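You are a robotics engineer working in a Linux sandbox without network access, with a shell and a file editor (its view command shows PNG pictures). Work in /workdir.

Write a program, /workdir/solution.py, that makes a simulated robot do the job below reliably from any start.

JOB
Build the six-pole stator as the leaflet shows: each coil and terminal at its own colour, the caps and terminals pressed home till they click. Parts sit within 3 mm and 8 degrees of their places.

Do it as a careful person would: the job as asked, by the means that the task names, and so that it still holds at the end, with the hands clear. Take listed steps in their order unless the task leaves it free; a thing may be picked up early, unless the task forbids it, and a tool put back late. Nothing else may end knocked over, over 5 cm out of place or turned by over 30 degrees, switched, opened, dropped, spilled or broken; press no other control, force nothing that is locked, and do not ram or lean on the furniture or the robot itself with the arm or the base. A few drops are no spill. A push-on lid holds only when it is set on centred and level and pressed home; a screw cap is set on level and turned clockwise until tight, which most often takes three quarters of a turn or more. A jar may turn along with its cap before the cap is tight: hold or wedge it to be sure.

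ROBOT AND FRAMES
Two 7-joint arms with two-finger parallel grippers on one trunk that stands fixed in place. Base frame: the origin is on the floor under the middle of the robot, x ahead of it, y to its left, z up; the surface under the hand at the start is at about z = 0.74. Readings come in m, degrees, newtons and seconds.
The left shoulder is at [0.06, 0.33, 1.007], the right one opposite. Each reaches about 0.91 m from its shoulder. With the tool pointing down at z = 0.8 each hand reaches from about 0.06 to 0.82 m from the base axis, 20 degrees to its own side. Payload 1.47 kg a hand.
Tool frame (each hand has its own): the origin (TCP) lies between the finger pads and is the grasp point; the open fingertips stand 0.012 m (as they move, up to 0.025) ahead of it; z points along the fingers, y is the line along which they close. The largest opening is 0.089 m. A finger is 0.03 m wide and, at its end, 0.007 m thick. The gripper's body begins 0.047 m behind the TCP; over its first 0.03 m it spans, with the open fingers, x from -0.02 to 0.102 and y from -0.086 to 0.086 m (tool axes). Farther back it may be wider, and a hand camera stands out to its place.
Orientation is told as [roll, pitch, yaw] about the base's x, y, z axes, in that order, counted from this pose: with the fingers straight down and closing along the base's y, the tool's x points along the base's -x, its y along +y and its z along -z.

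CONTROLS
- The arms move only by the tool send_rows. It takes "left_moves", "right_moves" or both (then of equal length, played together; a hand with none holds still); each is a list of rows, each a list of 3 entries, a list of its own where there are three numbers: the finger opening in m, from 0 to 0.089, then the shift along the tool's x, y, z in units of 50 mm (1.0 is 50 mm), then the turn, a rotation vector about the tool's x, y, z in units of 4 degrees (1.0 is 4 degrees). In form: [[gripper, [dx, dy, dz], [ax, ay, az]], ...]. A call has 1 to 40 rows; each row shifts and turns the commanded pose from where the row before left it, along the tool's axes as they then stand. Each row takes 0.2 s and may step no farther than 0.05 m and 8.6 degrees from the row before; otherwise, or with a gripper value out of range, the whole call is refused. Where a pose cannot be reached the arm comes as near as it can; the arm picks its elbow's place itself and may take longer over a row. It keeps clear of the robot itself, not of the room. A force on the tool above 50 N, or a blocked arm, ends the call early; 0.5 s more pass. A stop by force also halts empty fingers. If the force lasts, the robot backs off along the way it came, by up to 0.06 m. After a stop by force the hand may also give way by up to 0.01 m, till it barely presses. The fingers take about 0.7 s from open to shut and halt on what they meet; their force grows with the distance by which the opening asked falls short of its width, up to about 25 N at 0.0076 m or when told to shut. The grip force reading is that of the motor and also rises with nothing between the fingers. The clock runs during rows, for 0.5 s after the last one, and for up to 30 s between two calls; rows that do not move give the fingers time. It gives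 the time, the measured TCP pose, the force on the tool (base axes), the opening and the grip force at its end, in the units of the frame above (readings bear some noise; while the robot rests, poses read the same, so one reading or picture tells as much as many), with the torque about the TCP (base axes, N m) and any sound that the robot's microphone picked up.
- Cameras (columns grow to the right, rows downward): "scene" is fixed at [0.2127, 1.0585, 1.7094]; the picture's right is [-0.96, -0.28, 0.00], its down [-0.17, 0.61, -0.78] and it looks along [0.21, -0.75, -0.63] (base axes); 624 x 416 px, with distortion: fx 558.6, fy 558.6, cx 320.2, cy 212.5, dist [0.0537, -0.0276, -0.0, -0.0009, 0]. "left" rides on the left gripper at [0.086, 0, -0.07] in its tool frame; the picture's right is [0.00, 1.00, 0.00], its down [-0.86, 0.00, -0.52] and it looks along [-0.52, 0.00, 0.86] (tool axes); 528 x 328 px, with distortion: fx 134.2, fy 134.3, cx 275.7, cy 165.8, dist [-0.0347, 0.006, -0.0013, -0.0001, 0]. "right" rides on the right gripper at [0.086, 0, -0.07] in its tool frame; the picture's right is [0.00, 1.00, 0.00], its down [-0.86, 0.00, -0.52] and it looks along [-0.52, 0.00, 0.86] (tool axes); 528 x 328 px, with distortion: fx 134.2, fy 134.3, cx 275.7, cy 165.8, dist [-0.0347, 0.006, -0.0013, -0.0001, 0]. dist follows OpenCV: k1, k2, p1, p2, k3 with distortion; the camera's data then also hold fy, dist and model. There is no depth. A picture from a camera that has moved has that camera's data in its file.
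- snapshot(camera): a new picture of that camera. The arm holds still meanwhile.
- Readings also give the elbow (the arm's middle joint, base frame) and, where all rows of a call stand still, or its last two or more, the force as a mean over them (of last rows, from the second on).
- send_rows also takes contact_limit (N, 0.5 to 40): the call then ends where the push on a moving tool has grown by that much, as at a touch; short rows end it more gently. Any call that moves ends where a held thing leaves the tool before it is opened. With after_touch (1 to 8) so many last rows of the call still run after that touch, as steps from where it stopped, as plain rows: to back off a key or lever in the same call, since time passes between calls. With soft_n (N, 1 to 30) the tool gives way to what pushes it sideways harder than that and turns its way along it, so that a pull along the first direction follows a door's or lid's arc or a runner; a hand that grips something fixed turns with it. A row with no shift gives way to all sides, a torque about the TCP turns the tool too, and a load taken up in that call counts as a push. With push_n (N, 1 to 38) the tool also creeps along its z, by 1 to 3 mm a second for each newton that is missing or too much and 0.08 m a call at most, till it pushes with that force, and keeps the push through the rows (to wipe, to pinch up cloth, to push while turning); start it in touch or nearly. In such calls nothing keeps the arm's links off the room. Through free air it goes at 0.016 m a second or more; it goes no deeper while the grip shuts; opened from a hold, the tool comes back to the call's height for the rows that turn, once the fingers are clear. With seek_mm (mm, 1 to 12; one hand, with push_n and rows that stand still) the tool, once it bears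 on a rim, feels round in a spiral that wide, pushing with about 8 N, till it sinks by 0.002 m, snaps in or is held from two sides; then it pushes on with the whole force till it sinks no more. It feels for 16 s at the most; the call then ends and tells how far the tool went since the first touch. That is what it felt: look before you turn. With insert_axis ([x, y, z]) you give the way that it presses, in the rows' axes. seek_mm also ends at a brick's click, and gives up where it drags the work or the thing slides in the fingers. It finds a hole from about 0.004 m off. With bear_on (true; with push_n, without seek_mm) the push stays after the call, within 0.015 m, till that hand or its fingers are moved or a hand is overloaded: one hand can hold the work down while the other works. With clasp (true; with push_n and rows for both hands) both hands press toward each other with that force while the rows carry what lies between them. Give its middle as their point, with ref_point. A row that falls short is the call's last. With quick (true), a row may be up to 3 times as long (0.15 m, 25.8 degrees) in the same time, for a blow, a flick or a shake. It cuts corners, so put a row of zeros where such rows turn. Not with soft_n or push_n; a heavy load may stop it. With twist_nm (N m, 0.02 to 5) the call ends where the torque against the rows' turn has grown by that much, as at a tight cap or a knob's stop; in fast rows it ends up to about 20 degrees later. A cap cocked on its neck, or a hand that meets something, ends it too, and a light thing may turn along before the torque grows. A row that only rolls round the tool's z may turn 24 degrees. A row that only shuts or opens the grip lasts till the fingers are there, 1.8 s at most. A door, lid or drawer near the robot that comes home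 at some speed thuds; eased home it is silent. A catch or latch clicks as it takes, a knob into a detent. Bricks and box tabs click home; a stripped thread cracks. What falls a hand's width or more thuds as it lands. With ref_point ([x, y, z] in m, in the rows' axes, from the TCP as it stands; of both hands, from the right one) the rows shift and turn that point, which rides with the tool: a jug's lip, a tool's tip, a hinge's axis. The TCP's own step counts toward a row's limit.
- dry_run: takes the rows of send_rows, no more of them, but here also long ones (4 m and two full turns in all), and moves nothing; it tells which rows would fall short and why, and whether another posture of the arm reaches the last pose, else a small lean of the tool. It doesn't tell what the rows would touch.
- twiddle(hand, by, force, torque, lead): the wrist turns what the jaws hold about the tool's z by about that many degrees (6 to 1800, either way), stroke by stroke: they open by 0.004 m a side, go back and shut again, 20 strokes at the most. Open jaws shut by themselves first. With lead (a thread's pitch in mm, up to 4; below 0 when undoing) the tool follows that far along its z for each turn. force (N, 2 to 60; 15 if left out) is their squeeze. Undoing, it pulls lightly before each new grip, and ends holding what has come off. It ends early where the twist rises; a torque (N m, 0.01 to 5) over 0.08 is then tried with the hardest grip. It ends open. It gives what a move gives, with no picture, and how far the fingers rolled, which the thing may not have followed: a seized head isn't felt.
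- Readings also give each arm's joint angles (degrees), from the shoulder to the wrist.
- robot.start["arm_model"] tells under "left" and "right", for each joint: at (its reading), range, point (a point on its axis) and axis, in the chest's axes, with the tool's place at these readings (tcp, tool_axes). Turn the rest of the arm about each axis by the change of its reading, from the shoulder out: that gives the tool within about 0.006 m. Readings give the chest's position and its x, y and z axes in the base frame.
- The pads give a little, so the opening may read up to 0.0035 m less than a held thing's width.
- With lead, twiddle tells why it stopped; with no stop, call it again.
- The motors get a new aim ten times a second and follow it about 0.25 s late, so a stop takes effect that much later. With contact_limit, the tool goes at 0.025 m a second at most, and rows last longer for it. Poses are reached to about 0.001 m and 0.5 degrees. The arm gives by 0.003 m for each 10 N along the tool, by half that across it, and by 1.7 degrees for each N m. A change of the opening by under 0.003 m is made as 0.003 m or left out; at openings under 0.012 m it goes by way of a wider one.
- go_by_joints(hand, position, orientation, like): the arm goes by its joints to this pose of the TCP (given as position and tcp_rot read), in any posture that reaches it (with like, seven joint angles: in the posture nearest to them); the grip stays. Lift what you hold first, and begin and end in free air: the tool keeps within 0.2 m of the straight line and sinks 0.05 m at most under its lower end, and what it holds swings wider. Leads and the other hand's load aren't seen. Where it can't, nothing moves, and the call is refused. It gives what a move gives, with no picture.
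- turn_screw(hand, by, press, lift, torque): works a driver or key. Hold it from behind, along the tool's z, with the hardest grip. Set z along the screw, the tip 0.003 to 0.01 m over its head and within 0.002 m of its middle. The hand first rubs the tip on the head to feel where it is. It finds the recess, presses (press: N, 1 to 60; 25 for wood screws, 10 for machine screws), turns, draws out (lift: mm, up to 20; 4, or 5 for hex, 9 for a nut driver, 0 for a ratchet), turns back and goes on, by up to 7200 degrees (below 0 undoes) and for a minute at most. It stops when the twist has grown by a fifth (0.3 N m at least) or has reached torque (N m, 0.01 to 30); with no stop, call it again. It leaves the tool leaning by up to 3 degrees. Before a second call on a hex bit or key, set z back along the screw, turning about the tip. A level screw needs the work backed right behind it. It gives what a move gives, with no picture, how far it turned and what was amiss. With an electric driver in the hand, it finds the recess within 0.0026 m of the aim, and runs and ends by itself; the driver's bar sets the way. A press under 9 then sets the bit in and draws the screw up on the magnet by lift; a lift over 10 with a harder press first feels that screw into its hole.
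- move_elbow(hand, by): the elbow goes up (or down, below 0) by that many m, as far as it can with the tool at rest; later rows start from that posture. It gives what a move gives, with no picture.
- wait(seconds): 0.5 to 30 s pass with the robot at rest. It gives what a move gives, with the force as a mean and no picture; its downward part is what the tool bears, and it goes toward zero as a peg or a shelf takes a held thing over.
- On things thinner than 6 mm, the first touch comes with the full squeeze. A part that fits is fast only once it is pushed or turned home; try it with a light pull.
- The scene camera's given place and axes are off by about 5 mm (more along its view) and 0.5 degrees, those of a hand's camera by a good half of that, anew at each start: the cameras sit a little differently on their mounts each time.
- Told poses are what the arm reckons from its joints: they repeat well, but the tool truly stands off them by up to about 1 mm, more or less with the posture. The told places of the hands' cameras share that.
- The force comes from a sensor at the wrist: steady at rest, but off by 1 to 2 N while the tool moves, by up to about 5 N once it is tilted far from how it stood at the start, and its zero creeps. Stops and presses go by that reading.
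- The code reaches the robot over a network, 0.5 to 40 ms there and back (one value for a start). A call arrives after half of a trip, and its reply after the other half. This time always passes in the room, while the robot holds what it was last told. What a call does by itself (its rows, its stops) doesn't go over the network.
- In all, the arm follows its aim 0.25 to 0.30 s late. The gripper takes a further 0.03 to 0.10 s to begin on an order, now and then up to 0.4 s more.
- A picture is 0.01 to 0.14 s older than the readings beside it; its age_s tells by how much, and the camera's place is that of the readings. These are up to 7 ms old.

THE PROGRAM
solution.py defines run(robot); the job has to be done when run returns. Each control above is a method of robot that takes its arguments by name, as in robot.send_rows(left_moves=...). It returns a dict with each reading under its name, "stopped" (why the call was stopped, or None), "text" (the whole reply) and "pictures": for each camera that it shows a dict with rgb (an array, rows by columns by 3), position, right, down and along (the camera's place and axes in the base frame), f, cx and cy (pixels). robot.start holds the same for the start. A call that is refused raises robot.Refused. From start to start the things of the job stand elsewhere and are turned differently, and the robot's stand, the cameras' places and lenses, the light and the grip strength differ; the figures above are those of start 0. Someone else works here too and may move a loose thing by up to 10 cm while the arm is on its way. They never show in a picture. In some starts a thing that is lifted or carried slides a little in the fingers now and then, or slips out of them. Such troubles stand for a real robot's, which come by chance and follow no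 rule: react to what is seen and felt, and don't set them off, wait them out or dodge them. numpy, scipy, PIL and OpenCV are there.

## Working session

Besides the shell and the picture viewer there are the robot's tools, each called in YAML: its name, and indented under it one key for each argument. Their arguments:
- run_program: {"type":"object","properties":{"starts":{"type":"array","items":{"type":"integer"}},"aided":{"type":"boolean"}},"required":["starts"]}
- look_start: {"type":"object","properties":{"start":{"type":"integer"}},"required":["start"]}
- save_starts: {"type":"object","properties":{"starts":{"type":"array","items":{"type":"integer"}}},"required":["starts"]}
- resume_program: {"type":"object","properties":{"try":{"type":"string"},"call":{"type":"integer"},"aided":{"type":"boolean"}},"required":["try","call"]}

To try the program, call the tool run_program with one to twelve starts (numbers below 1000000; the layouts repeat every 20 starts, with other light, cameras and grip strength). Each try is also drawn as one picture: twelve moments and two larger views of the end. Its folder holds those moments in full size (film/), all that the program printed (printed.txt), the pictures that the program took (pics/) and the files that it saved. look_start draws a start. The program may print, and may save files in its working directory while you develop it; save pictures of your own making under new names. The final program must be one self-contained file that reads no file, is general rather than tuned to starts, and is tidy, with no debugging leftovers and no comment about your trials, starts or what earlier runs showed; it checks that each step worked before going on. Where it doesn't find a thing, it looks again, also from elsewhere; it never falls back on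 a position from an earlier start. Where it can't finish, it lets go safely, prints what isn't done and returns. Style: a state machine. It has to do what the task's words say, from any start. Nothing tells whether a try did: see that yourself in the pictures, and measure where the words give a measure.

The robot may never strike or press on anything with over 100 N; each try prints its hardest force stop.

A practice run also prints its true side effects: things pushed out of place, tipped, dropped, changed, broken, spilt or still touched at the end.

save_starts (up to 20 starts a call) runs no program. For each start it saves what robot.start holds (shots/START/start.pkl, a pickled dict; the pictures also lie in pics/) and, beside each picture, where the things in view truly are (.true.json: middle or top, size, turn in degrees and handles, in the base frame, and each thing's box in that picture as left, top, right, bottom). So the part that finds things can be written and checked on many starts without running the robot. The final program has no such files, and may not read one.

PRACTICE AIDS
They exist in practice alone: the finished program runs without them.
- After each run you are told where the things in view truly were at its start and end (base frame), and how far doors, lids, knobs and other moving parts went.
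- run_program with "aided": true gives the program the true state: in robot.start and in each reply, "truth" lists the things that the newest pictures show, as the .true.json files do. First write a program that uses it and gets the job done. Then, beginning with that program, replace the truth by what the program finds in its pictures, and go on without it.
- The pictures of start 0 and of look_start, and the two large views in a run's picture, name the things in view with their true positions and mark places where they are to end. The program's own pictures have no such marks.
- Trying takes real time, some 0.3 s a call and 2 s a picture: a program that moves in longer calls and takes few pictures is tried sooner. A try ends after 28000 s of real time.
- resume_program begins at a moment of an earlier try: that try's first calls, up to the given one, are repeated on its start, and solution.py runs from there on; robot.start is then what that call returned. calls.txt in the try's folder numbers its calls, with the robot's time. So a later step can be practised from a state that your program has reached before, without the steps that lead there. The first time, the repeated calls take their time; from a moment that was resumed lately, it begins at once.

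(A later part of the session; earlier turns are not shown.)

```bash
cd /workdir; cat src/a_head.py src/b_arm.py src/c_shapes.py
```

```text
"""Builds the six-pole stator: coils, wedges, ring, caps and terminals, in the leaflet's order."""
import contextlib
import functools
import heapq
import itertools
from collections import Counter, namedtuple

import cv2
import numpy as np
from scipy import ndimage, spatial
from scipy.spatial.transform import Rotation

MM = 1e-3
UP = np.array([0.0, 0.0, 1.0])


# ------------------------------------------------------------------ poses (4 x 4 matrices)

def shift(x=0.0, y=0.0, z=0.0):
    pose = np.eye(4)
    pose[:3, 3] = x, y, z
    return pose


def spin(vector):
    """The turn by a rotation vector in radians."""
    pose = np.eye(4)
    pose[:3, :3] = cv2.Rodrigues(np.asarray(vector, float))[0]
    return pose


def turn(axis, degrees):
    return spin(np.eye(3)['xyz'.index(axis)] * np.radians(degrees))


def rotvec(pose):
    return Rotation.from_matrix(pose[:3, :3]).as_rotvec()


def inverse(pose):
    back = np.eye(4)
    back[:3, :3] = pose[:3, :3].T
    back[:3, 3] = -pose[:3, :3].T @ pose[:3, 3]
    return back


def apply(pose, points):
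    return np.asarray(points) @ pose[:3, :3].T + pose[:3, 3]


def raised(pose, by):
    return shift(z=by) @ pose


def at_height(pose, z):
    return raised(pose, z - pose[2, 3])


def heading(vector):
    return np.degrees(np.arctan2(vector[1], vector[0]))


def wrapped(degrees):
    return (degrees + 180) % 360 - 180


def apart(a, b):
    """Distance in m and angle in degrees between two poses."""
    return np.linalg.norm(a[:3, 3] - b[:3, 3]), np.degrees(np.linalg.norm(rotvec(inverse(a) @ b)))


def between(a, b, share):
    pose = a @ spin(rotvec(inverse(a) @ b) * share)
    pose[:3, 3] = a[:3, 3] + (b[:3, 3] - a[:3, 3]) * share
    return pose


def steps_to(start, goal, stride, angle):
    """Poses on the straight way to the goal, at most so many m and degrees apart."""
    distance, degrees = apart(start, goal)
    count = int(np.ceil(max(distance / stride, degrees / angle) - 1e-6))
    return [between(start, goal, (i + 1) / count) for i in range(count)]


def unrolled(pose, like):
    """The pose, turned about its own z to come as near as it can to the other one."""
    local = like[:3, :3].T @ pose[:3, :3]
    return pose @ turn('z', heading((local[0, 0] + local[1, 1], local[0, 1] - local[1, 0])))


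DOWN = turn('y', 180)


def tool_pose(position, angles):
    pose = shift(*position)
    pose[:3, :3] = Rotation.from_euler('xyz', angles, degrees=True).as_matrix()
    return pose @ DOWN


def tool_angles(pose):
    return Rotation.from_matrix((pose @ DOWN)[:3, :3]).as_euler('xyz', degrees=True)


# ------------------------------------------------------------------ the arms

OPEN = 0.089
TABLE = 0.74
FINGER_REACH = ([0.0, 0.012, 0.02, 0.03, 0.04, 0.06, 0.089], [0.0248, 0.0255, 0.0257, 0.0254, 0.0246, 0.0216, 0.0126])


def tip_ahead(opening):
    """How far the fingertips stand ahead of the TCP at this opening."""
    return float(np.interp(opening, *FINGER_REACH))


def wrist_of(tool):
    return tool[:3, 3] - 0.247 * tool[:3, 2]


class Chain:
    """The joints of one arm: tells which poses are in reach, and in which posture."""

    def __init__(self, start, side):
        model = start['arm_model'][side]
        chest = shift(*start['chest position'])
        chest[:3, :3] = np.array(start['chest axes']).T
        self.zero = np.radians(model['at'])
        self.axes = np.array(model['axis']) @ chest[:3, :3].T
        self.axes /= np.linalg.norm(self.axes, axis=1)[:, None]
        self.points = apply(chest, model['point'])
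        self.limits = np.radians(model['range']) + np.radians([6, -6])
        self.limits[3] = np.radians([28, model['range'][3][1] - 3])
        self.tool = tool_pose(start[side + '_position'], start[side + '_tcp_rot'])
        self.shoulder = self.points[0]
        self.outward = np.sign(self.shoulder[1])
        self.sense = np.sign(self.axes[0, 2])

    def forward(self, joints):
        """The tool's pose, and each joint's axis and a point on it."""
        pose, axes, points = np.eye(4), [], []
        for axis, point, angle in zip(self.axes, self.points, joints - self.zero):
            axes.append(pose[:3, :3] @ axis)
            points.append(pose[:3, :3] @ point + pose[:3, 3])
            step = spin(axis * angle)
            step[:3, 3] = point - step[:3, :3] @ point
            pose = pose @ step
        return pose @ self.tool, np.array(axes), np.array(points)

    def solve(self, goal, swivels=(0, 30, -30, 60, -60)):
        """Joint angles with the elbow high that reach the pose well within the limits, or None."""
        wrist = wrist_of(goal) - self.shoulder
        if np.linalg.norm(wrist) > 0.72:
            return None
        for swivel in swivels:
            joints = np.radians([self.sense * heading(wrist) - swivel, 15, swivel, 110, 0, 50, 0])
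            joints[6] = rotvec(inverse(self.forward(joints)[0]) @ goal)[2] * self.sense
            joints = self.follow(joints, goal, np.array([1, 1, 0.05, 1, 1, 1, 1]))
            if joints is None:
                return None
            joints[6] = np.radians(wrapped(np.degrees(joints[6])))
            if self.allows(joints):
                return joints
        return None

    def follow(self, joints, goal, weight=np.ones(7)):
        """The joint angles near the given ones that put the tool at the pose, or None."""
        for _ in range(30):
            pose, axes, points = self.forward(joints)
            error = np.r_[goal[:3, 3] - pose[:3, 3], 0.3 * pose[:3, :3] @ rotvec(inverse(pose) @ goal)]
            if np.linalg.norm(error) < 2e-4:
                return joints
            jacobian = np.c_[np.cross(axes, pose[:3, 3] - points), 0.3 * axes].T * weight
            step = weight * (jacobian.T @ np.linalg.solve(jacobian @ jacobian.T + 2e-4 * np.eye(6), error))
            joints = joints + step / max(1, np.abs(step).max() / 0.5)
        return None

    def allows(self, joints):
        return bool(np.all((joints > self.limits[:, 0]) & (joints < self.limits[:, 1])))


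class Arm:
    """One arm with its gripper. `aim` is the commanded pose, `pose` the measured one; `sounds` counts what is heard."""

    def __init__(self, robot, side, sounds):
        self.robot, self.side, self.sounds = robot, side, sounds
        self.chain = Chain(robot.start, side)
        self.opening = OPEN
        self.note(robot.start)
        self.aim = self.pose

    def note(self, reply):
        def reading(name):
            return reply[f'{self.side}_{name}']
        self.pose = tool_pose(reading('position'), reading('tcp_rot'))
        self.width = reading('width')
        self.joints = np.radians(reading('joint angles'))
        self.stopped = reply['stopped']
        heard = ' '.join(line for line in reply['text'].splitlines() if line.startswith('heard'))
        self.sounds.update(click=heard.count('snap') + heard.count('click'), pop=heard.count('pop'))

    def send(self, rows, **options):
        self.note(self.robot.send_rows(**{self.side + '_moves': rows}, **options))

    def rows_to(self, goal, stride, angle):
        poses = [self.aim] + steps_to(self.aim, goal, stride, angle)
        steps = [inverse(a) @ b for a, b in zip(poses, poses[1:])]
        self.aim = goal
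        return [[self.opening, (s[:3, 3] / 0.05).tolist(), (np.degrees(rotvec(s)) / 4).tolist()] for s in steps]

    def still(self, count):
        return [[self.opening, [0, 0, 0], [0, 0, 0]]] * count

    def move(self, *goals, stride=0.035, angle=7.5, rest=1, **options):
        """Goes through the poses in straight lines. Tells whether nothing stopped the arm."""
        rows = [row for goal in goals for row in self.rows_to(goal, stride, angle)] + self.still(rest)
        for first in range(0, len(rows), 40):
            self.send(rows[first:first + 40], **options)
            if self.stopped:
                self.aim = self.pose
                return False
        return True

    def feel(self, goal, limit, stride=0.002):
        """Goes straight to the pose, but stops at a touch. Tells whether it got there."""
        start = self.aim
        if self.move(goal, stride=stride, rest=0, contact_limit=limit):
            return True
        way = goal[:3, 3] - start[:3, 3]
        self.aim = between(start, goal, np.clip((self.pose[:3, 3] - start[:3, 3]) @ way / (way @ way), 0, 1))
        return False

    def trim(self):
        """In free air: makes up for a commanded pose that has drifted from the one reckoned here."""
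        distance, degrees = apart(self.aim, self.pose)
        if distance > 0.6 * MM or degrees > 0.4:
            goal, self.aim = self.aim, self.pose
            self.move(goal)

    def grip(self, opening):
        self.opening = float(min(opening, OPEN))
        self.send(self.still(3))

    def short(self):
        """Whether the arm has fallen short of its aim."""
        distance, degrees = apart(self.aim, self.pose)
        return distance > 6 * MM or degrees > 3

    def wound_up(self):
        """Whether the arm has wound itself into an awkward posture."""
        joints = self.chain.solve(self.aim)
        return joints is not None and np.abs(self.joints - joints).max() > np.radians(45)

    def jump(self, goal):
        """Goes to the pose by the joints, in the elbow-up posture, if there is a way."""
        joints = self.chain.solve(goal)
        like = {} if joints is None else {'like': np.degrees(joints).tolist()}
        with contextlib.suppress(self.robot.Refused):
            self.note(self.robot.go_by_joints(hand=self.side, position=goal[:3, 3].tolist(),
                                              orientation=tool_angles(goal).tolist(), **like))
        self.aim = self.pose


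# ------------------------------------------------------------------ what the things look like

# Tints are (red - green, blue - green), in logarithms relative to the mat. Each colour is a line between
# two tints, how far from that line it may lie, and its range of brightness.
COLOURS = {
    'mat': ((0, 0), (0.02, -0.01), 0.1, -0.8, 0.4),
    'dark': ((0.08, -0.05), (0.35, -0.2), 0.17, -4, -0.45),
    'grey': ((0.16, -0.11), (0.28, -0.22), 0.09, -1.5, 0.7),
    'white': ((0.17, -0.15), (0.27, -0.23), 0.09, -0.15, 2),
    'cream': ((0.25, -0.38), (0.32, -0.58), 0.11, -0.7, 1),
    'wood': ((0.43, -0.43), (0.52, -0.6), 0.11, -0.9, 0.7),
    'brass': ((0.27, -0.42), (0.45, -1.2), 0.22, -1.1, 1),
    'track': ((0.45, -0.33), (0.75, -0.56), 0.14, -1, 0.8),
    'wire': ((0.6, -0.2), (1.15, -0.35), 0.26, -2, 0),
    'red': ((0.85, -0.23), (2.5, -0.3), 0.27, -2.2, 0.4),
    'green': ((-0.15, -0.48), (-1, -0.95), 0.22, -1.7, 0.5),
    'yellow': ((0.4, -0.9), (0.5, -2.5), 0.22, -1.3, 0.9),
}

# A convex solid in mm. `crisp`: its edges show in pictures. `upper`: the top's outline, if it tapers.
Prism = namedtuple('Prism', 'colour outline bottom top crisp upper', defaults=(True, None))


class Shape:
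    """A rigid form made of prisms, with lines (outline, height) drawn on it."""

    def __init__(self, prisms, lines=(), spacing=2.0):
        self.hulls, self.planes, self.colours = [], [], [list(COLOURS).index(p.colour) for p in prisms]
        edges, triangles, owners = [], [], []
        for number, prism in enumerate(prisms):
            low = np.insert(np.array(prism.outline, float), 2, prism.bottom, axis=1) * MM
            high = np.insert(np.array(prism.outline if prism.upper is None else prism.upper, float), 2, prism.top, axis=1) * MM
            next_low, next_high = np.roll(low, -1, 0), np.roll(high, -1, 0)
            side, up = unit(np.cross(next_low - low, high - low)), np.tile(UP, (len(low), 1))
            self.hulls.append(np.r_[low, high])
            self.planes.append(np.r_[np.c_[side, -(side * low).sum(1)], [[*UP, -high[0, 2]], [*-UP, low[0, 2]]]])
            triangles += [*zip(low, next_low, high), *zip(next_low, next_high, high),
                          *((high.mean(0), a, b) for a, b in zip(high, next_high)),
                          *((low.mean(0), b, a) for a, b in zip(low, next_low))]
            owners += [number] * 4 * len(low)
            if prism.crisp:
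                edges += [*zip(low, next_low, side, -up), *zip(high, next_high, side, up),
                          *zip(low, high, side, np.roll(side, 1, 0))]
        for outline, height in lines:
            points = np.insert(np.array(outline, float), 2, height, axis=1) * MM
            edges += [(a, b, UP, UP) for a, b in zip(points, points[1:])]
        self.corners = np.concatenate(self.hulls)
        self.centre = (self.corners.min(0) + self.corners.max(0)) / 2
        self.radius = np.linalg.norm(self.corners - self.centre, axis=1).max()
        self.sample_faces(np.array(triangles), np.array(self.colours)[owners], spacing * MM)
        if edges:
            self.sample_edges(np.array(edges), max(1.2, spacing / 2) * MM)

    def sample_faces(self, triangles, colours, spacing):
        spans = triangles[:, 1:] - triangles[:, :1]
        normals = np.cross(spans[:, 0], spans[:, 1])
        areas = np.cumsum(np.linalg.norm(normals, axis=1) / 2)
        which = np.searchsorted(areas, np.arange(spacing ** 2 / 2, areas[-1], spacing ** 2))
        shares = np.arange(len(which))[:, None] * [0.75488, 0.56984] % 1
        shares = np.where(shares.sum(1, keepdims=True) > 1, 1 - shares, shares)
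        points, normals = triangles[which, 0] + (spans[which] * shares[..., None]).sum(1), unit(normals[which])
        bare = self.gap(points + 0.1 * MM * normals) > 0
        self.points, self.normals, self.paint, self.patch = points[bare], normals[bare], colours[which][bare], spacing ** 2

    def sample_edges(self, edges, spacing):
        lengths = np.linalg.norm(edges[:, 1] - edges[:, 0], axis=1)
        counts = np.maximum(1, ((lengths - 1.6 * MM) / spacing).astype(int) + 1)
        start, end, first, second = np.repeat(edges, counts, 0).transpose(1, 0, 2)
        along = np.concatenate([np.arange(count) - (count - 1) / 2 for count in counts])[:, None] * spacing
        self.edge_ways, self.edge_faces = unit(end - start), np.stack([first, second], 1)
        self.edge_points = (start + end) / 2 + along * self.edge_ways
        bend = (first * second).sum(1)
        self.edge_sharp = (bend < 0.9) | (bend > 0.99999)

    def gap(self, points):
        """About how far each point is from the form; below zero inside."""
        return np.min([(planes[:, :3] @ points.T + planes[:, 3:]).max(0) for planes in self.planes], axis=0)

    def entry(self, eye, rays):
        """How far each ray from the eye goes till it meets the form, and which colour it meets."""
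        depths, colours = np.full(len(rays), np.inf), np.zeros(len(rays), int)
        for hull, planes, colour in zip(self.hulls, self.planes, self.colours):
            near = within_ball(rays, hull.mean(0) - eye, np.linalg.norm(hull - hull.mean(0), axis=1).max())
            rates = planes[:, :3] @ rays[near].T + 1e-12
            steps = -(planes[:, :3] @ eye + planes[:, 3] + 2e-5)[:, None] / rates
            enter, leave = np.where(rates < 0, steps, 0).max(0), np.where(rates > 0, steps, np.inf).min(0)
            hit = (enter > 0) & (enter < leave) & (enter < depths[near])
            depths[near[hit]], colours[near[hit]] = enter[hit], colour
        return depths, colours

    def edges_seen_from(self, eye):
        sight = self.edge_points - eye
        facing = ((self.edge_faces * sight[:, None]).sum(2) < 0).sum(1)
        shown = np.flatnonzero((facing == 1) | ((facing == 2) & self.edge_sharp))
        return shown[self.entry(eye, unit(sight[shown]))[0] > np.linalg.norm(sight[shown], axis=1) - 0.3 * MM]


def unit(vectors):
    return vectors / np.linalg.norm(vectors, axis=-1, keepdims=True)


def within_ball(rays, way, radius):
    """The numbers of the rays that pass through a ball."""
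    slack = way @ way - radius ** 2
    return np.flatnonzero(rays @ way > np.sqrt(slack)) if slack > 0 else np.arange(len(rays))


def box(x0, x1, y0, y1=None):
    y0, y1 = (-y0, y0) if y1 is None else sorted((y0, y1))
    return [(x0, y0), (x1, y0), (x1, y1), (x0, y1)]


def arc(radius, first, last, count):
    angles = np.radians(np.linspace(first, last, count))
    return radius * np.c_[np.cos(angles), np.sin(angles)]


def disc(radius, centre=(0, 0), count=24):
    return arc(radius, 0, 360, count + 1)[:-1] + centre


def turned(outline, degrees):
    return np.array(outline, float) @ turn('z', degrees)[:2, :2].T


def closed(outline):
    return np.r_[outline, outline[:1]]


def sector(inner, outer, first, last):
    return np.r_[arc(outer, first, last, 3), arc(inner, last, first, 2)]


MARKS = {30: 'red', 90: 'yellow', 150: 'green', 210: 'red', 270: 'yellow', 330: 'green'}
SOCKETS = {210: 'red', 180: 'green', 150: 'yellow'}
STUDS = (0, 112, -112)


def housing_shape():
    prisms, lines = [], [(arc(28, 0, 360, 49), 6)]
    cheek = np.array([(59.1, 4.9), (81.2, 13), (79.4, 21.6), (76.6, 30), (59.1, 23.2)])
    for angle, colour in MARKS.items():
        walls = (cheek, cheek[::-1] * (1, -1), [(67.3, -7.9), (81.2, -13), (82.3, 0), (81.2, 13), (67.3, 7.9)],
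                 turned([(62.8, -9.4), (81.4, -12.3), (82.3, 0), (81.4, 12.3), (62.8, 9.4)], 30))
        prisms += [Prism('grey', turned(wall, angle), 0, 51.15, False) for wall in walls]
        prisms += [Prism('grey', sector(28.5, 68, angle + a, angle + a + 30), 0, 5.95, False) for a in (0, 30)]
        prisms.append(Prism(colour, sector(68.3, 82.3, angle - 9, angle + 9), 51, 51.25, False))
        lines.append((closed(np.r_[arc(67.75, angle - 9, angle + 9, 5), arc(82.4, angle + 9, angle - 9, 5)]), 51.25))
        lines += [(arc(radius, angle + 11, angle + 49, 10), 51.2) for radius in (73.4, 82.3)]
        lines += [(turned([(67.3, 7.9 * s), (59.1, 4.9 * s), (59.1, 15 * s)], angle), 51.2) for s in (1, -1)]
    for angle in STUDS:
        place = turned((76, 0), angle)
        prisms += [Prism('grey', disc(5.5, place), 51.2, 75), Prism('grey', disc(2.5, place), 75, 90.5)]
    return Shape(prisms, lines, 4)


def coil_shape(colour):
    return Shape([Prism(colour, box(-7.9, 7.9, 9.8), 53.4, 68),
                  Prism('dark', box(10, 11.5, 17), 0, 54.4), Prism('dark', box(-11.5, -10, 17), 0, 54.4),
                  Prism('grey', [(-17, -14), (-11.5, -17), (-11.5, 17), (-17, 14)], 11, 45),
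                  Prism('grey', [(11.5, -4.6), (19.9, -7.6), (19.9, 7.6), (11.5, 4.6)], 11, 45),
                  Prism('wire', box(-10, 10, 15.5), 4, 50.4, False), Prism('wire', box(-10, 10, 12), 1, 53.9, False)])


def wedge_shape():
    return Shape([Prism('cream', box(-6.9, 6.9, 3.8), 54, 67.5),
                  Prism('cream', [(-11.2, -3.75), (6.25, -13.8), (9, -9.2), (9, 9.2), (6.25, 13.8), (-11.2, 3.75)], 0, 54)])


def ring_shape():
    prisms = [Prism('dark', sector(44.5, 62, a, a + 20), 0, 9, False) for a in range(-170, 190, 20)]
    prisms += [Prism('track', sector(46.5, 59.8, a, a + 20), 9, 9.4, False) for a in range(-130, 130, 20)]
    prisms += [Prism(colour, disc(8.6, turned((52.9, 0), angle)), 9, 14) for angle, colour in SOCKETS.items()]
    lines = [(arc(radius + side, -130, 130, 60), 9.4) for radius in (47.4, 52.9, 58.4) for side in (-1.4, 1.4)]
    ear = np.r_[[(62, -8.2)], arc(8.2, -90, 90, 9) + (76, 0), [(62, 8.2)]]
    for angle in STUDS:
        prisms.append(Prism('dark', turned(ear, angle), 0, 9, False))
        lines += [(turned(ear, angle), 9), (turned(closed(disc(3.2, (76, 0), 12)), angle), 9)]
    return Shape(prisms, lines, 3)


def cap_shape():
    return Shape([Prism('white', disc(7.5), 0, 13), Prism('white', disc(7.5), 13, 15, upper=disc(5.6)),
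                  Prism('dark', disc(2.7, count=8), -0.05, 1, False)], spacing=1.3)


def terminal_shape(colour):
    return Shape([Prism('brass', disc(2.4, count=16), 0, 12), Prism(colour, disc(7), 12, 32),
                  Prism('brass', disc(3.5, count=16), 32, 37)], spacing=1.3)


HOLES = (-42, 0, 42)


def block_shape():
    tabs = [Prism('grey', box(-11, 11, 60 * s, 82 * s), 0, 4, False) for s in (1, -1)]
    return Shape([Prism('wood', box(-14, 14, 60), 0, 18)] + tabs, [(closed(disc(3, (0, y), 12)), 18) for y in HOLES], 3)


def leaflet_shape():
    return Shape([Prism('white', box(0, 190, 212), 0, 262, False, box(136, 138, 212))], spacing=12)


@functools.lru_cache(maxsize=None)
def hand_shape(opening):
    """The gripper with its camera and wrist, in the tool's frame, for an opening in mm."""
    half, tip = opening / 2, tip_ahead(opening * MM) / MM
    prisms = [Prism('white', box(-30, 30, 62), -120, -47, False), Prism('white', box(30, 114, 30), -115, -47, False),
              Prism('white', disc(55, count=8), -300, -100, False)]
    for s in (1, -1):
        prisms += [Prism('dark', box(-15, 15, s * half, s * (half + 7.2)), tip - 40, tip, False),
                   Prism('dark', box(-8, 8, s * half, s * (half + 14)), tip - 40, tip - 11, False),
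                   Prism('dark', box(-12, 12, s * half, s * (half + 18)), tip - 53, tip - 39, False),
                   Prism('dark', box(-14, 14, s * half, s * (half + 36)), -77, tip - 50, False)]
    return Shape(prisms, spacing=18)
```

```bash
cd /workdir; cat src/d_sight.py src/e_find.py
```

```text
# ------------------------------------------------------------------ seeing

class Thing:
    """Something on the mat: its kind, colour, form and pose. One that may lie anyhow keeps the views that show it."""

    def __init__(self, kind, colour, pose):
        self.kind, self.colour, self.pose, self.views = kind, colour, pose, []
        self.shape = shape_of(kind, colour)

    @property
    def centre(self):
        return apply(self.pose, self.shape.centre)

    def __str__(self):
        return f'{self.colour} {self.kind}'.strip()


@functools.lru_cache(maxsize=None)
def shape_of(kind, colour):
    maker = {'housing': housing_shape, 'coil': coil_shape, 'wedge': wedge_shape, 'ring': ring_shape, 'cap': cap_shape,
             'terminal': terminal_shape, 'block': block_shape, 'leaflet': leaflet_shape}[kind]
    return maker(colour) if colour else maker()


def nudge(change):
    """The pose for a small change: three shifts and a rotation vector."""
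    return shift(*change[:3]) @ spin(change[3:])


def camera_pose(picture):
    pose = shift(*picture['position'])
    pose[:3, :3] = Rotation.from_matrix(np.c_[picture['right'], picture['down'], picture['along']]).as_matrix()
    return pose


class Camera:
    """A hand's camera: its lens, its told mount, and the error of that mount once it is measured."""

    def __init__(self, picture, tool):
        self.focal = np.array([picture['f'], picture.get('fy', picture['f'])])
        self.middle = np.array([picture['cx'], picture['cy']])
        self.lens = np.array(picture.get('dist', np.zeros(5)), float)
        self.height, self.width = picture['rgb'].shape[:2]
        self.mount, self.error = inverse(tool) @ camera_pose(picture), np.zeros(6)
        target = (np.mgrid[:self.height, :self.width][::-1].reshape(2, -1).T - self.middle) / self.focal
        flat = target
        for _ in range(12):
            flat = flat + target - self.distort(flat)
        self.rays = unit(np.insert(flat, 2, 1, axis=1))
        self.field = np.abs(flat).max(0)
        self.mat = self.mat_colour(picture['rgb'])

    @staticmethod
    def mat_colour(rgb):
        """The logarithm of the mat's colour: it is the bluest large area in sight."""
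        logs = np.log(cv2.blur(rgb, (5, 5))[::3, ::3].reshape(-1, 3) + 6.0)
        blueness = logs[:, 2] - logs[:, 0]
        return np.median(logs[blueness > np.percentile(blueness, 95) - 0.15], axis=0)

    def suits(self, rgb):
        """For each colour, how well each pixel suits it, from 0 to 1."""
        red, green, blue = np.log(rgb.reshape(-1, 3).T + 6) - self.mat[:, None].astype(np.float32)
        redness, blueness, brightness, suits = red - green, blue - green, (red + green + blue) / 3, []
        for (x0, y0), (x1, y1), radius, darkest, brightest in COLOURS.values():
            x, y, dx, dy = redness - x0, blueness - y0, x1 - x0, y1 - y0
            share = np.clip((x * dx + y * dy) / (dx * dx + dy * dy), 0, 1)
            off = ((x - share * dx) ** 2 + (y - share * dy) ** 2) / radius ** 2
            off += (brightness - np.clip(brightness, darkest, brightest)) ** 2 / 0.15 ** 2
            suits.append(1 / (1 + off * off * off))
        return np.array(suits)

    def distort(self, flat):
        k1, k2, p1, p2, k3 = self.lens
        x, y = flat[..., 0], flat[..., 1]
        r2 = x * x + y * y
        gain = 1 + r2 * (k1 + r2 * (k2 + r2 * k3)) + 2 * p1 * y + 2 * p2 * x
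        return np.stack([x * gain + p2 * r2, y * gain + p1 * r2], -1)

    def pixels(self, points):
        """Column and row of points given in the camera's frame."""
        flat = points[..., :2] / np.maximum(points[..., 2:], 1e-4)
        return self.distort(np.clip(flat, -1.1 * self.field, 1.1 * self.field)) * self.focal + self.middle

    def cells(self, points):
        """The numbers of the pixels that show the points; the picture's rim stands for all outside it."""
        pixels = np.clip(self.pixels(points) + 0.5, 0, (self.width - 1, self.height - 1)).astype(int)
        return pixels[..., 1] * self.width + pixels[..., 0]


class View:
    """One picture, with how well each pixel suits each colour."""

    def __init__(self, camera, picture, opening):
        self.camera, self.told, self.slack = camera, camera_pose(picture), np.zeros(6)
        self.tool = self.told @ inverse(camera.mount)
        self.rgb = picture['rgb'].astype(np.float32)
        suits = camera.suits(self.rgb)
        self.rewards = (1.25 * suits - 0.25 - 0.75 * suits[0] * (1 - suits)).astype(np.float16)
        self.drawings, self.screens = {}, None
        cells, _, _ = self.draw(hand_shape(round(opening / MM)), self.tool)
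        covered = np.pad(np.zeros((camera.height - 2, camera.width - 2), np.uint8), 1, constant_values=1)
        covered.flat[cells] = 1
        self.covered = cv2.dilate(covered, np.ones((5, 5), np.uint8)).ravel() > 0
        self.hide_behind([])

    @property
    def pose(self):
        return self.told @ nudge(self.camera.error + self.slack)

    def draw(self, shape, pose):
        """The pixels that a form covers, with its depth and colour there."""
        seen = inverse(self.pose) @ pose
        cells = within_ball(self.camera.rays, apply(seen, shape.centre), shape.radius)
        depths, colours = shape.entry(inverse(seen)[:3, 3], self.camera.rays[cells] @ seen[:3, :3])
        hit = np.isfinite(depths)
        return cells[hit], depths[hit].astype(np.float32), colours[hit].astype(np.uint8)

    def hide_behind(self, things):
        """From now on, what lies behind these things or behind the hand doesn't count, nor do the colours that they explain."""
        poses = [thing.pose for thing in things]
        if self.screens is not None and len(poses) == len(self.screens) and all(a is b for a, b in zip(poses, self.screens)):
            return
        self.screens, depth = poses, np.full(len(self.covered), 9, np.float32)
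        self.explained = np.zeros(len(depth), np.float32)
        for thing in things:
            if thing not in self.drawings or self.drawings[thing][0] is not thing.pose:
                self.drawings[thing] = (thing.pose, *self.draw(thing.shape, thing.pose))
            _, cells, depths, colours = self.drawings[thing]
            front = depths < depth[cells]
            depth[cells[front]] = depths[front]
            self.explained[cells[front]] = 0.85 * np.maximum(self.rewards[colours[front], cells[front]], 0)
        self.depth = cv2.erode(depth.reshape(self.rgb.shape[:2]), np.ones((3, 3), np.uint8)).ravel() + 3 * MM
        self.depth[self.covered] = 0

    def rewards_of(self, shape, poses, every):
        """For each pose and each patch of the form's surface: its reward and its visible area, in pixels."""
        seen = inverse(self.pose) @ poses
        turns = seen[:, :3, :3].transpose(0, 2, 1)
        points, normals = shape.points[::every] @ turns + seen[:, None, :3, 3], shape.normals[::every] @ turns
        cells, distances = self.camera.cells(points), np.sqrt(np.einsum('...i,...i', points, points))
        facing = np.maximum(-np.einsum('...i,...i', points, normals), 0) * (distances < self.depth[cells])
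        areas = facing / distances ** 3 * (shape.patch * every * self.camera.focal[0] ** 2)
        return areas * (self.rewards[shape.paint[::every], cells] - self.explained[cells]), areas

    def edges(self, thing, reach):
        """Finds a thing's edges within `reach` pixels of where its pose puts them.

        Gives the edge points in the camera's frame, how far each lies from the edge found (pixels),
        how that changes as the point moves, and a weight.
        """
        seen = inverse(self.pose) @ thing.pose
        shown = thing.shape.edges_seen_from(inverse(seen)[:3, 3])
        points = apply(seen, thing.shape.edge_points[shown])
        pixels = self.camera.pixels(points)
        ways = self.camera.pixels(points + MM * thing.shape.edge_ways[shown] @ seen[:3, :3].T) - pixels
        lengths = np.linalg.norm(ways, axis=1)
        good = (np.linalg.norm(points, axis=1) < self.depth[self.camera.cells(points)]) & (lengths > 0.2)
        points, pixels, ways, lengths = points[good], pixels[good], unit(ways[good]), lengths[good]
        if len(points) == 0:
            return points, lengths, points, lengths
        across, steps = ways[:, ::-1] * (-1, 1), np.arange(-reach - 0.75, reach + 0.76, 0.25)
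        lines = [(pixels + side * ways)[:, None] + steps[:, None] * across[:, None] for side in (-0.5, 0.5)]
        profile = sum(cv2.remap(self.rgb, line.astype(np.float32), None, cv2.INTER_CUBIC) for line in lines) / 2
        slope, steps = np.linalg.norm(profile[:, 4:] - profile[:, :-4], axis=2), steps[3:-3]
        peaks = np.where((slope[:, 1:-1] >= slope[:, :-2]) & (slope[:, 1:-1] > slope[:, 2:]), slope[:, 1:-1], 0)
        best, rows = (peaks * np.exp(-0.5 * (steps / (0.6 * reach)) ** 2)).argmax(1), np.arange(len(points))
        before, peak, after = (slope[rows, best + i] for i in range(3))
        found = steps[best] + 0.125 * (before - after) / np.minimum(before - 2 * peak + after, -1e-6)
        weights = np.clip((peaks[rows, best] - 8) / 25, 0, 1) * np.sqrt(np.minimum(lengths, 1))
        rates = np.stack([((self.camera.pixels(points + step) - pixels) * across).sum(1) for step in np.eye(3) * 1e-5], 1) / 1e-5
        return points, -np.where(weights > 0, found, 0), rates, weights


def freedom(shifts, turns):
    """How far a pose may be off along and about each axis, from mm and degrees."""
    return np.r_[np.array(shifts) * MM, np.radians(turns)]


def likeness(views, shape, poses, every=1):
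    """The summed reward of each pose, and the area that it is summed over."""
    return sum(np.sum(view.rewards_of(shape, np.array(poses), every), axis=2) for view in views)


def climb(views, shape, pose, spread, every=1, frame=np.eye(4)):
    """The pose nearby whose colours suit the pictures best. `spread` holds along and about the frame's axes."""
    random, scale = np.random.default_rng(0), 1.0
    while scale > 0.12:
        changes = random.normal(size=(10, 6)) * spread * scale
        changes = np.r_[np.zeros((1, 6)), changes, -changes]
        centre, moves = apply(pose, shape.centre), np.tile(np.eye(4), (len(changes), 1, 1))
        moves[:, :3, :3] = Rotation.from_rotvec(changes[:, 3:] @ frame[:3, :3].T).as_matrix()
        moves[:, :3, 3] = centre - moves[:, :3, :3] @ centre + changes[:, :3] @ frame[:3, :3].T
        rewards, areas = likeness(views, shape, moves @ pose, every)
        pose = moves[rewards.argmax()] @ pose
        scale *= 0.9 if rewards.max() - rewards[0] > 0.02 * areas[0] else 0.5
    return pose


def adjust(views, loose, others=(), reaches=(2.5, 2, 1.5, 1.2), mounts=False):
    """Moves things till their edges lie on those in the pictures.

    `loose` lists (thing, frame, freedom): each thing moves along and about its frame's axes, about as far as
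    its freedom says. With `mounts`, the camera of the views is corrected too. Tells what share of each
    thing's edges was found.
    """
    size = 6 * (len(loose) + len(views) + 1)
    slack = freedom([0.4] * 3, [0.08] * 3) * (1 if len(views) > 1 else 1e-3)
    mount = freedom([3] * 3, [0.3] * 3) * (1 if mounts else 1e-4)
    prior = np.concatenate([spread for _, _, spread in loose] + [slack] * len(views) + [mount]) ** -2.0
    starts, state, camera = [thing.pose for thing, _, _ in loose], np.zeros(size), views[0].camera
    error = camera.error
    for view in views:
        view.slack = np.zeros(6)
    for reach in reaches:
        blocks, misses, weights, owners = [], [], [], []
        for v, view in enumerate(views):
            for t, (thing, frame, _) in enumerate(loose):
                view.hide_behind([other for other in [*others, *(entry[0] for entry in loose)] if other is not thing])
                points, miss, rates, weight = view.edges(thing, reach)
                local = inverse(frame) @ view.pose
                local_rates = rates @ local[:3, :3].T
                block = np.zeros((len(points), size // 6, 6))
                block[:, t] = np.c_[local_rates, np.cross(apply(local, points), local_rates)]
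                block[:, len(loose) + v] = block[:, -1] = -np.c_[rates, np.cross(points, rates)]
                blocks.append(block.reshape(-1, size))
                misses.append(miss), weights.append(weight), owners.append(np.full(len(miss), t))
        jacobian, miss, weight, owner = (np.concatenate(rows) for rows in (blocks, misses, weights, owners))
        step = np.zeros(size)
        for _ in range(6):
            weighted = jacobian.T * (weight / (1 + ((miss + jacobian @ step) / (0.25 * reach)) ** 2) / 0.6 ** 2)
            step = -np.linalg.solve(weighted @ jacobian + np.diag(prior), weighted @ miss + prior * state)
        state += step
        changes = state.reshape(-1, 6)
        for (thing, frame, _), start, change in zip(loose, starts, changes):
            thing.pose = frame @ nudge(change) @ inverse(frame) @ start
        for view, change in zip(views, changes[len(loose):]):
            view.slack = change.copy()
        camera.error = error + changes[-1]
    found = (np.abs(miss + jacobian @ step) < 0.5) & (weight > 0.1)
    return [found[owner == t].sum() / max((owner == t).sum(), 10) for t in range(len(loose))]


def best_fit(views, thing, poses, frame, spread, others, reaches=(2.5, 2, 1.5, 1.2)):
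    """Fits the thing's edges from each of the poses and keeps the best. Tells what share of them was found."""
    results = []
    for pose in poses:
        thing.pose = pose
        results.append((adjust(views, [(thing, frame, spread)], others, reaches)[0], thing.pose))
    share, thing.pose = max(results, key=lambda result: result[0])
    return share


# ------------------------------------------------------------------ finding things

BENCH = ((0.16, -0.72), (0.98, 0.72))
ROUND = ('cap', 'terminal')
FIXTURES = ('housing', 'leaflet', 'block')
UPRIGHT, LYING, IN_BLOCK = np.eye(4), turn('y', 90), shift(z=5.6 * MM)


def rolls(*angles):
    return [turn('z', angle) for angle in angles]


# For each kind: a point on it (mm) with the colour that shows there (its own, if none is given), the ways it
# usually rests, the other ways it may lie after a fall, and the turns after which it looks much the same.
Looks = namedtuple('Looks', 'key colour usual fallen mixups')
LOOKS = {
    'housing': Looks((0, 75, 51), 'yellow', [UPRIGHT], [], rolls(180)),
    'leaflet': Looks((20, 0, 38), 'white', [UPRIGHT], [], []),
    'ring': Looks((-52.9, 0, 13), 'green', [UPRIGHT], [], []),
    'block': Looks((0, 20, 17), 'wood', [UPRIGHT], [], []),
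    'coil': Looks((0, 0, 62), '', [UPRIGHT], [LYING @ roll for roll in rolls(0, 42, 90, 180, 270, 318)], rolls(90, 180, 270)),
    'wedge': Looks((0, 0, 35), 'cream', [UPRIGHT], [LYING @ roll for roll in rolls(0, 120, 240)], rolls(60, 120, 180, 240, 300)),
    'terminal': Looks((0, 0, 22), '', [LYING, IN_BLOCK], [], [shift(z=44 * MM) @ turn('x', 180)]),
    'cap': Looks((0, 0, 8), 'white', [UPRIGHT], [LYING, turn('y', 180)], []),
}
NEARBY = [shift(), *(shift(*way) for way in disc(2.5 * MM, count=6))]
ANY_ATTITUDE = [spin(vector) for vector in Rotation.random(900, random_state=0).as_rotvec()]


def is_upright(pose):
    return pose[2, 2] > 0.96


def is_square(pose):
    """Whether it stands or lies exactly level, as on the bare mat."""
    return min(abs(pose[2, 2]), np.linalg.norm(pose[2, :2])) < 0.002


def resting(shape, attitude):
    return shift(z=TABLE + max(0, -apply(attitude, shape.corners)[:, 2].min())) @ attitude


def votes_for(views, colour, heights, area):
    """A grid of points at some heights, and how well the pictures agree on a colour at each."""
    grid = np.stack(np.meshgrid(*(np.arange(low, high, 4 * MM) for low, high in zip(*area)), heights), -1)
    total, weight = np.zeros(grid.shape[:3]), np.full(grid.shape[:3], 3.0)
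    for view in views:
        points = apply(inverse(view.pose), grid)
        cells, distances = view.camera.cells(points), np.linalg.norm(points, axis=-1)
        share = (distances < view.depth[cells]) / distances ** 2
        total += share * (view.rewards[list(COLOURS).index(colour), cells] - view.explained[cells])
        weight += share
    return grid, ndimage.gaussian_filter(total / weight, (0.8, 0.8, 0.4))


def find_mat(views):
    """The lowest and highest x and y of the mat."""
    for view in views:
        view.hide_behind([])
    grid, votes = votes_for(views, 'mat', [TABLE], BENCH)
    return np.percentile(grid[ndimage.binary_opening(votes > 0.15, np.ones((7, 7, 1)))][:, :2], (0, 100), axis=0)


def spots_of(views, colour, heights, area, known):
    """Where a colour shows at some heights, outside the known things; the clearest places first."""
    grid, votes = votes_for(views, colour, heights, area)
    peaks = (votes == ndimage.maximum_filter(votes, (7, 7, 3))) & (votes > 0.05)
    spots = grid[peaks][np.argsort(-votes[peaks])]
    for thing in known:
        spots = spots[thing.shape.gap(apply(inverse(thing.pose), spots)) > (0.02 if thing.kind == 'leaflet' else 0)]
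    return spots


def quality(views, thing):
    """How well the pictures bear the thing out: up to 1, and about -1 where they show the bare mat there.

    Each of its colours counts, small patches too. Also tells over how many pixels it shows.
    """
    shape = thing.shape
    rewards, areas = np.sum([view.rewards_of(shape, thing.pose[None], 1) for view in views], axis=0)[:, 0]
    rewards, areas = np.bincount(shape.paint, rewards), np.bincount(shape.paint, areas)
    return np.sqrt(areas) @ (rewards / (areas + 8)) / (np.sqrt(areas).sum() + 1e-9), areas.sum()


def merit_of(views, thing):
    """Its quality and area; less quality where the pictures suit it all around, as on a bare table of its colour."""
    step = 0.6 * thing.shape.radius + 0.015
    rewards, areas = likeness(views, thing.shape, [shift(*way) @ thing.pose for way in disc(step, count=8)], 5)
    around = max(0, np.percentile(rewards / (areas + 15), 65) + 0.15)
    return np.subtract(quality(views, thing), (0 if thing.kind in ('housing', 'leaflet') else around, 0))


def settle(views, thing, poses, spread):
    """Tries the thing in the poses, and moves it to the best place near the three best of them that differ."""
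    shape, starts = thing.shape, []
    every = max(1, len(shape.points) // 300)
    rewards, areas = likeness(views, shape, poses, every)
    for i in np.argsort(-rewards):
        if len(starts) < 3 and all(apart(poses[i], start)[1] > 50 for start in starts):
            starts.append(poses[i])
    if (rewards / (areas + 15)).max() > -0.35:
        starts = [climb(views, shape, start, spread, every=every) for start in starts]
    thing.pose = starts[likeness(views, shape, starts)[0].argmax()]


def distance_to(thing, others):
    """How near the thing comes to the others."""
    points = apply(thing.pose, thing.shape.points)
    return min((other.shape.gap(apply(inverse(other.pose), points)).min() for other in others), default=np.inf)


def overlap(one, other):
    if np.linalg.norm(one.centre - other.centre) > one.shape.radius + other.shape.radius:
        return False
    for a, b in ((one, other), (other, one)):
        inner = (a.shape.points - 3.5 * MM * a.shape.normals)[::5]
        if (b.shape.gap(apply(inverse(b.pose) @ a.pose, inner)) < -2.1 * MM).mean() > 0.06:
            return True
    return False


def has_room(guess, things):
    """Whether it can rest there among the things. Only a standing terminal reaches into one, the block."""
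    holders = ['block'] if guess.kind == 'terminal' and is_upright(guess.pose) and is_square(guess.pose) else []
    foot = apply(guess.pose, guess.shape.corners)[:, 2].min() - TABLE
    borne = foot < 6 * MM or distance_to(guess, things) < 5 * MM
    return foot > -6 * MM and borne and [thing.kind for thing in things if overlap(guess, thing)] == holders


def candidates(views, kind, colour, count, known, area, fallen):
    """Yields sets of poses in which such a thing may be, each with how far it may be off them.

    A part that has fallen may also lie anyhow on the other things.
    """
    looks, shape = LOOKS[kind], shape_of(kind, colour)
    key, slack = np.array(looks.key) * MM, max(4, 80 * shape.radius)
    for attitude in looks.usual + (looks.fallen if fallen else []):
        rest = resting(shape, attitude)
        place = apply(rest, key)
        angles = [0] if kind in ROUND and abs(rest[2, 2]) > 0.5 else range(-75, 76, 15) if kind == 'leaflet' else range(0, 360, 15)
        for spot in spots_of(views, looks.colour or colour, [place[2]], area, known)[:6 + 3 * count]:
            yield [shift(*spot) @ roll @ shift(*-place) @ rest for roll in rolls(*angles)], freedom([slack, slack, 0], [0, 0, 12])
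    if fallen and kind not in FIXTURES:
        for spot in spots_of(views, looks.colour or colour, TABLE + np.arange(6, 125, 8) * MM, area, known)[:5 + count]:
            for attitudes in ([roll @ attitude for attitude in looks.usual + looks.fallen for roll in rolls(*range(0, 360, 15))], ANY_ATTITUDE):
                yield [shift(*spot) @ attitude @ shift(*-key) for attitude in attitudes], freedom([4] * 3, [9] * 3)


def find(views, wanted, known, area, fallen=False):
    """Looks for the wanted things, given as (kind, colour), among the known ones. Gives those found."""
    wanted, found = list(wanted), []
    for kind in LOOKS:
        guesses = []
        for colour in sorted({colour for name, colour in wanted if name == kind}):
            for view in views:
                view.hide_behind([*known, *found])
            for poses, spread in candidates(views, kind, colour, wanted.count((kind, colour)), [*known, *found], area, fallen):
                guess = Thing(kind, colour, None)
                settle(views, guess, poses, spread)
                merit, pixels = merit_of(views, guess)
                merit -= 0 if is_square(guess.pose) else 0.1
                guesses.append((merit * pixels ** (0.25 if fallen else 0), merit, guess))
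        for _, merit, guess in sorted(guesses, key=lambda entry: -entry[0]):
            if merit > 0.15 and (kind, guess.colour) in wanted and has_room(guess, [*known, *found]):
                wanted.remove((kind, guess.colour))
                found.append(guess)
                log('    found', fmt(guess), merit)
    return found


def fit_ring(views, ring, frame, spread, others):
    """Its tracks all look alike, so the fit starts from several places and turns. Tells the share of edges found."""
    for changes in (NEARBY, rolls(0, -2, 2, -4.5, 4.5), NEARBY):
        share = best_fit(views, ring, [ring.pose @ change for change in changes], frame, spread, others)
    return share


def lookalikes(thing):
    """Its pose, and others in which it would look much the same. A cap looks alike from all sides."""
    looks, middle = LOOKS[thing.kind], thing.shape.centre
    if thing.kind == 'cap' and (thing.views or not is_upright(thing.pose)):
        attitudes = [UPRIGHT, turn('y', 180), *(roll @ LYING for roll in rolls(*range(0, 360, 45)))]
        return [thing.pose] + [shift(*thing.centre) @ attitude @ shift(*-middle) for attitude in attitudes]
    return [thing.pose] + [thing.pose @ change for change in looks.mixups if thing.kind not in ROUND or not is_upright(thing.pose)]


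def refine(views, thing, others, spread):
    """Fits a resting thing's edges to the pictures, either way round. Tells what share of them was found."""
    if thing.kind == 'leaflet':
        return 1.0
    frame, results = shift(*thing.centre), []
    for start in lookalikes(thing):
        for view in views:
            view.hide_behind(others)
        thing.pose = climb(views, thing.shape, start, np.minimum(spread, freedom([4, 4, 2], [5, 5, 12])),
                           every=max(1, len(thing.shape.points) // 600))
        if thing.kind == 'ring':
            share = fit_ring(views, thing, frame, spread, others)
        else:
            share = adjust(views, [(thing, frame, spread)], others)[0]
        score = share + (0.3 if thing.kind == 'coil' else 1) * quality(views, thing)[0] + 0.03 * is_upright(thing.pose)
        results.append((score, share, thing.pose))
    log('    refined', [(round(float(r[0]), 2), round(float(r[1]), 2)) for r in results])
    _, share, thing.pose = max(results, key=lambda result: result[0])
    return share
```

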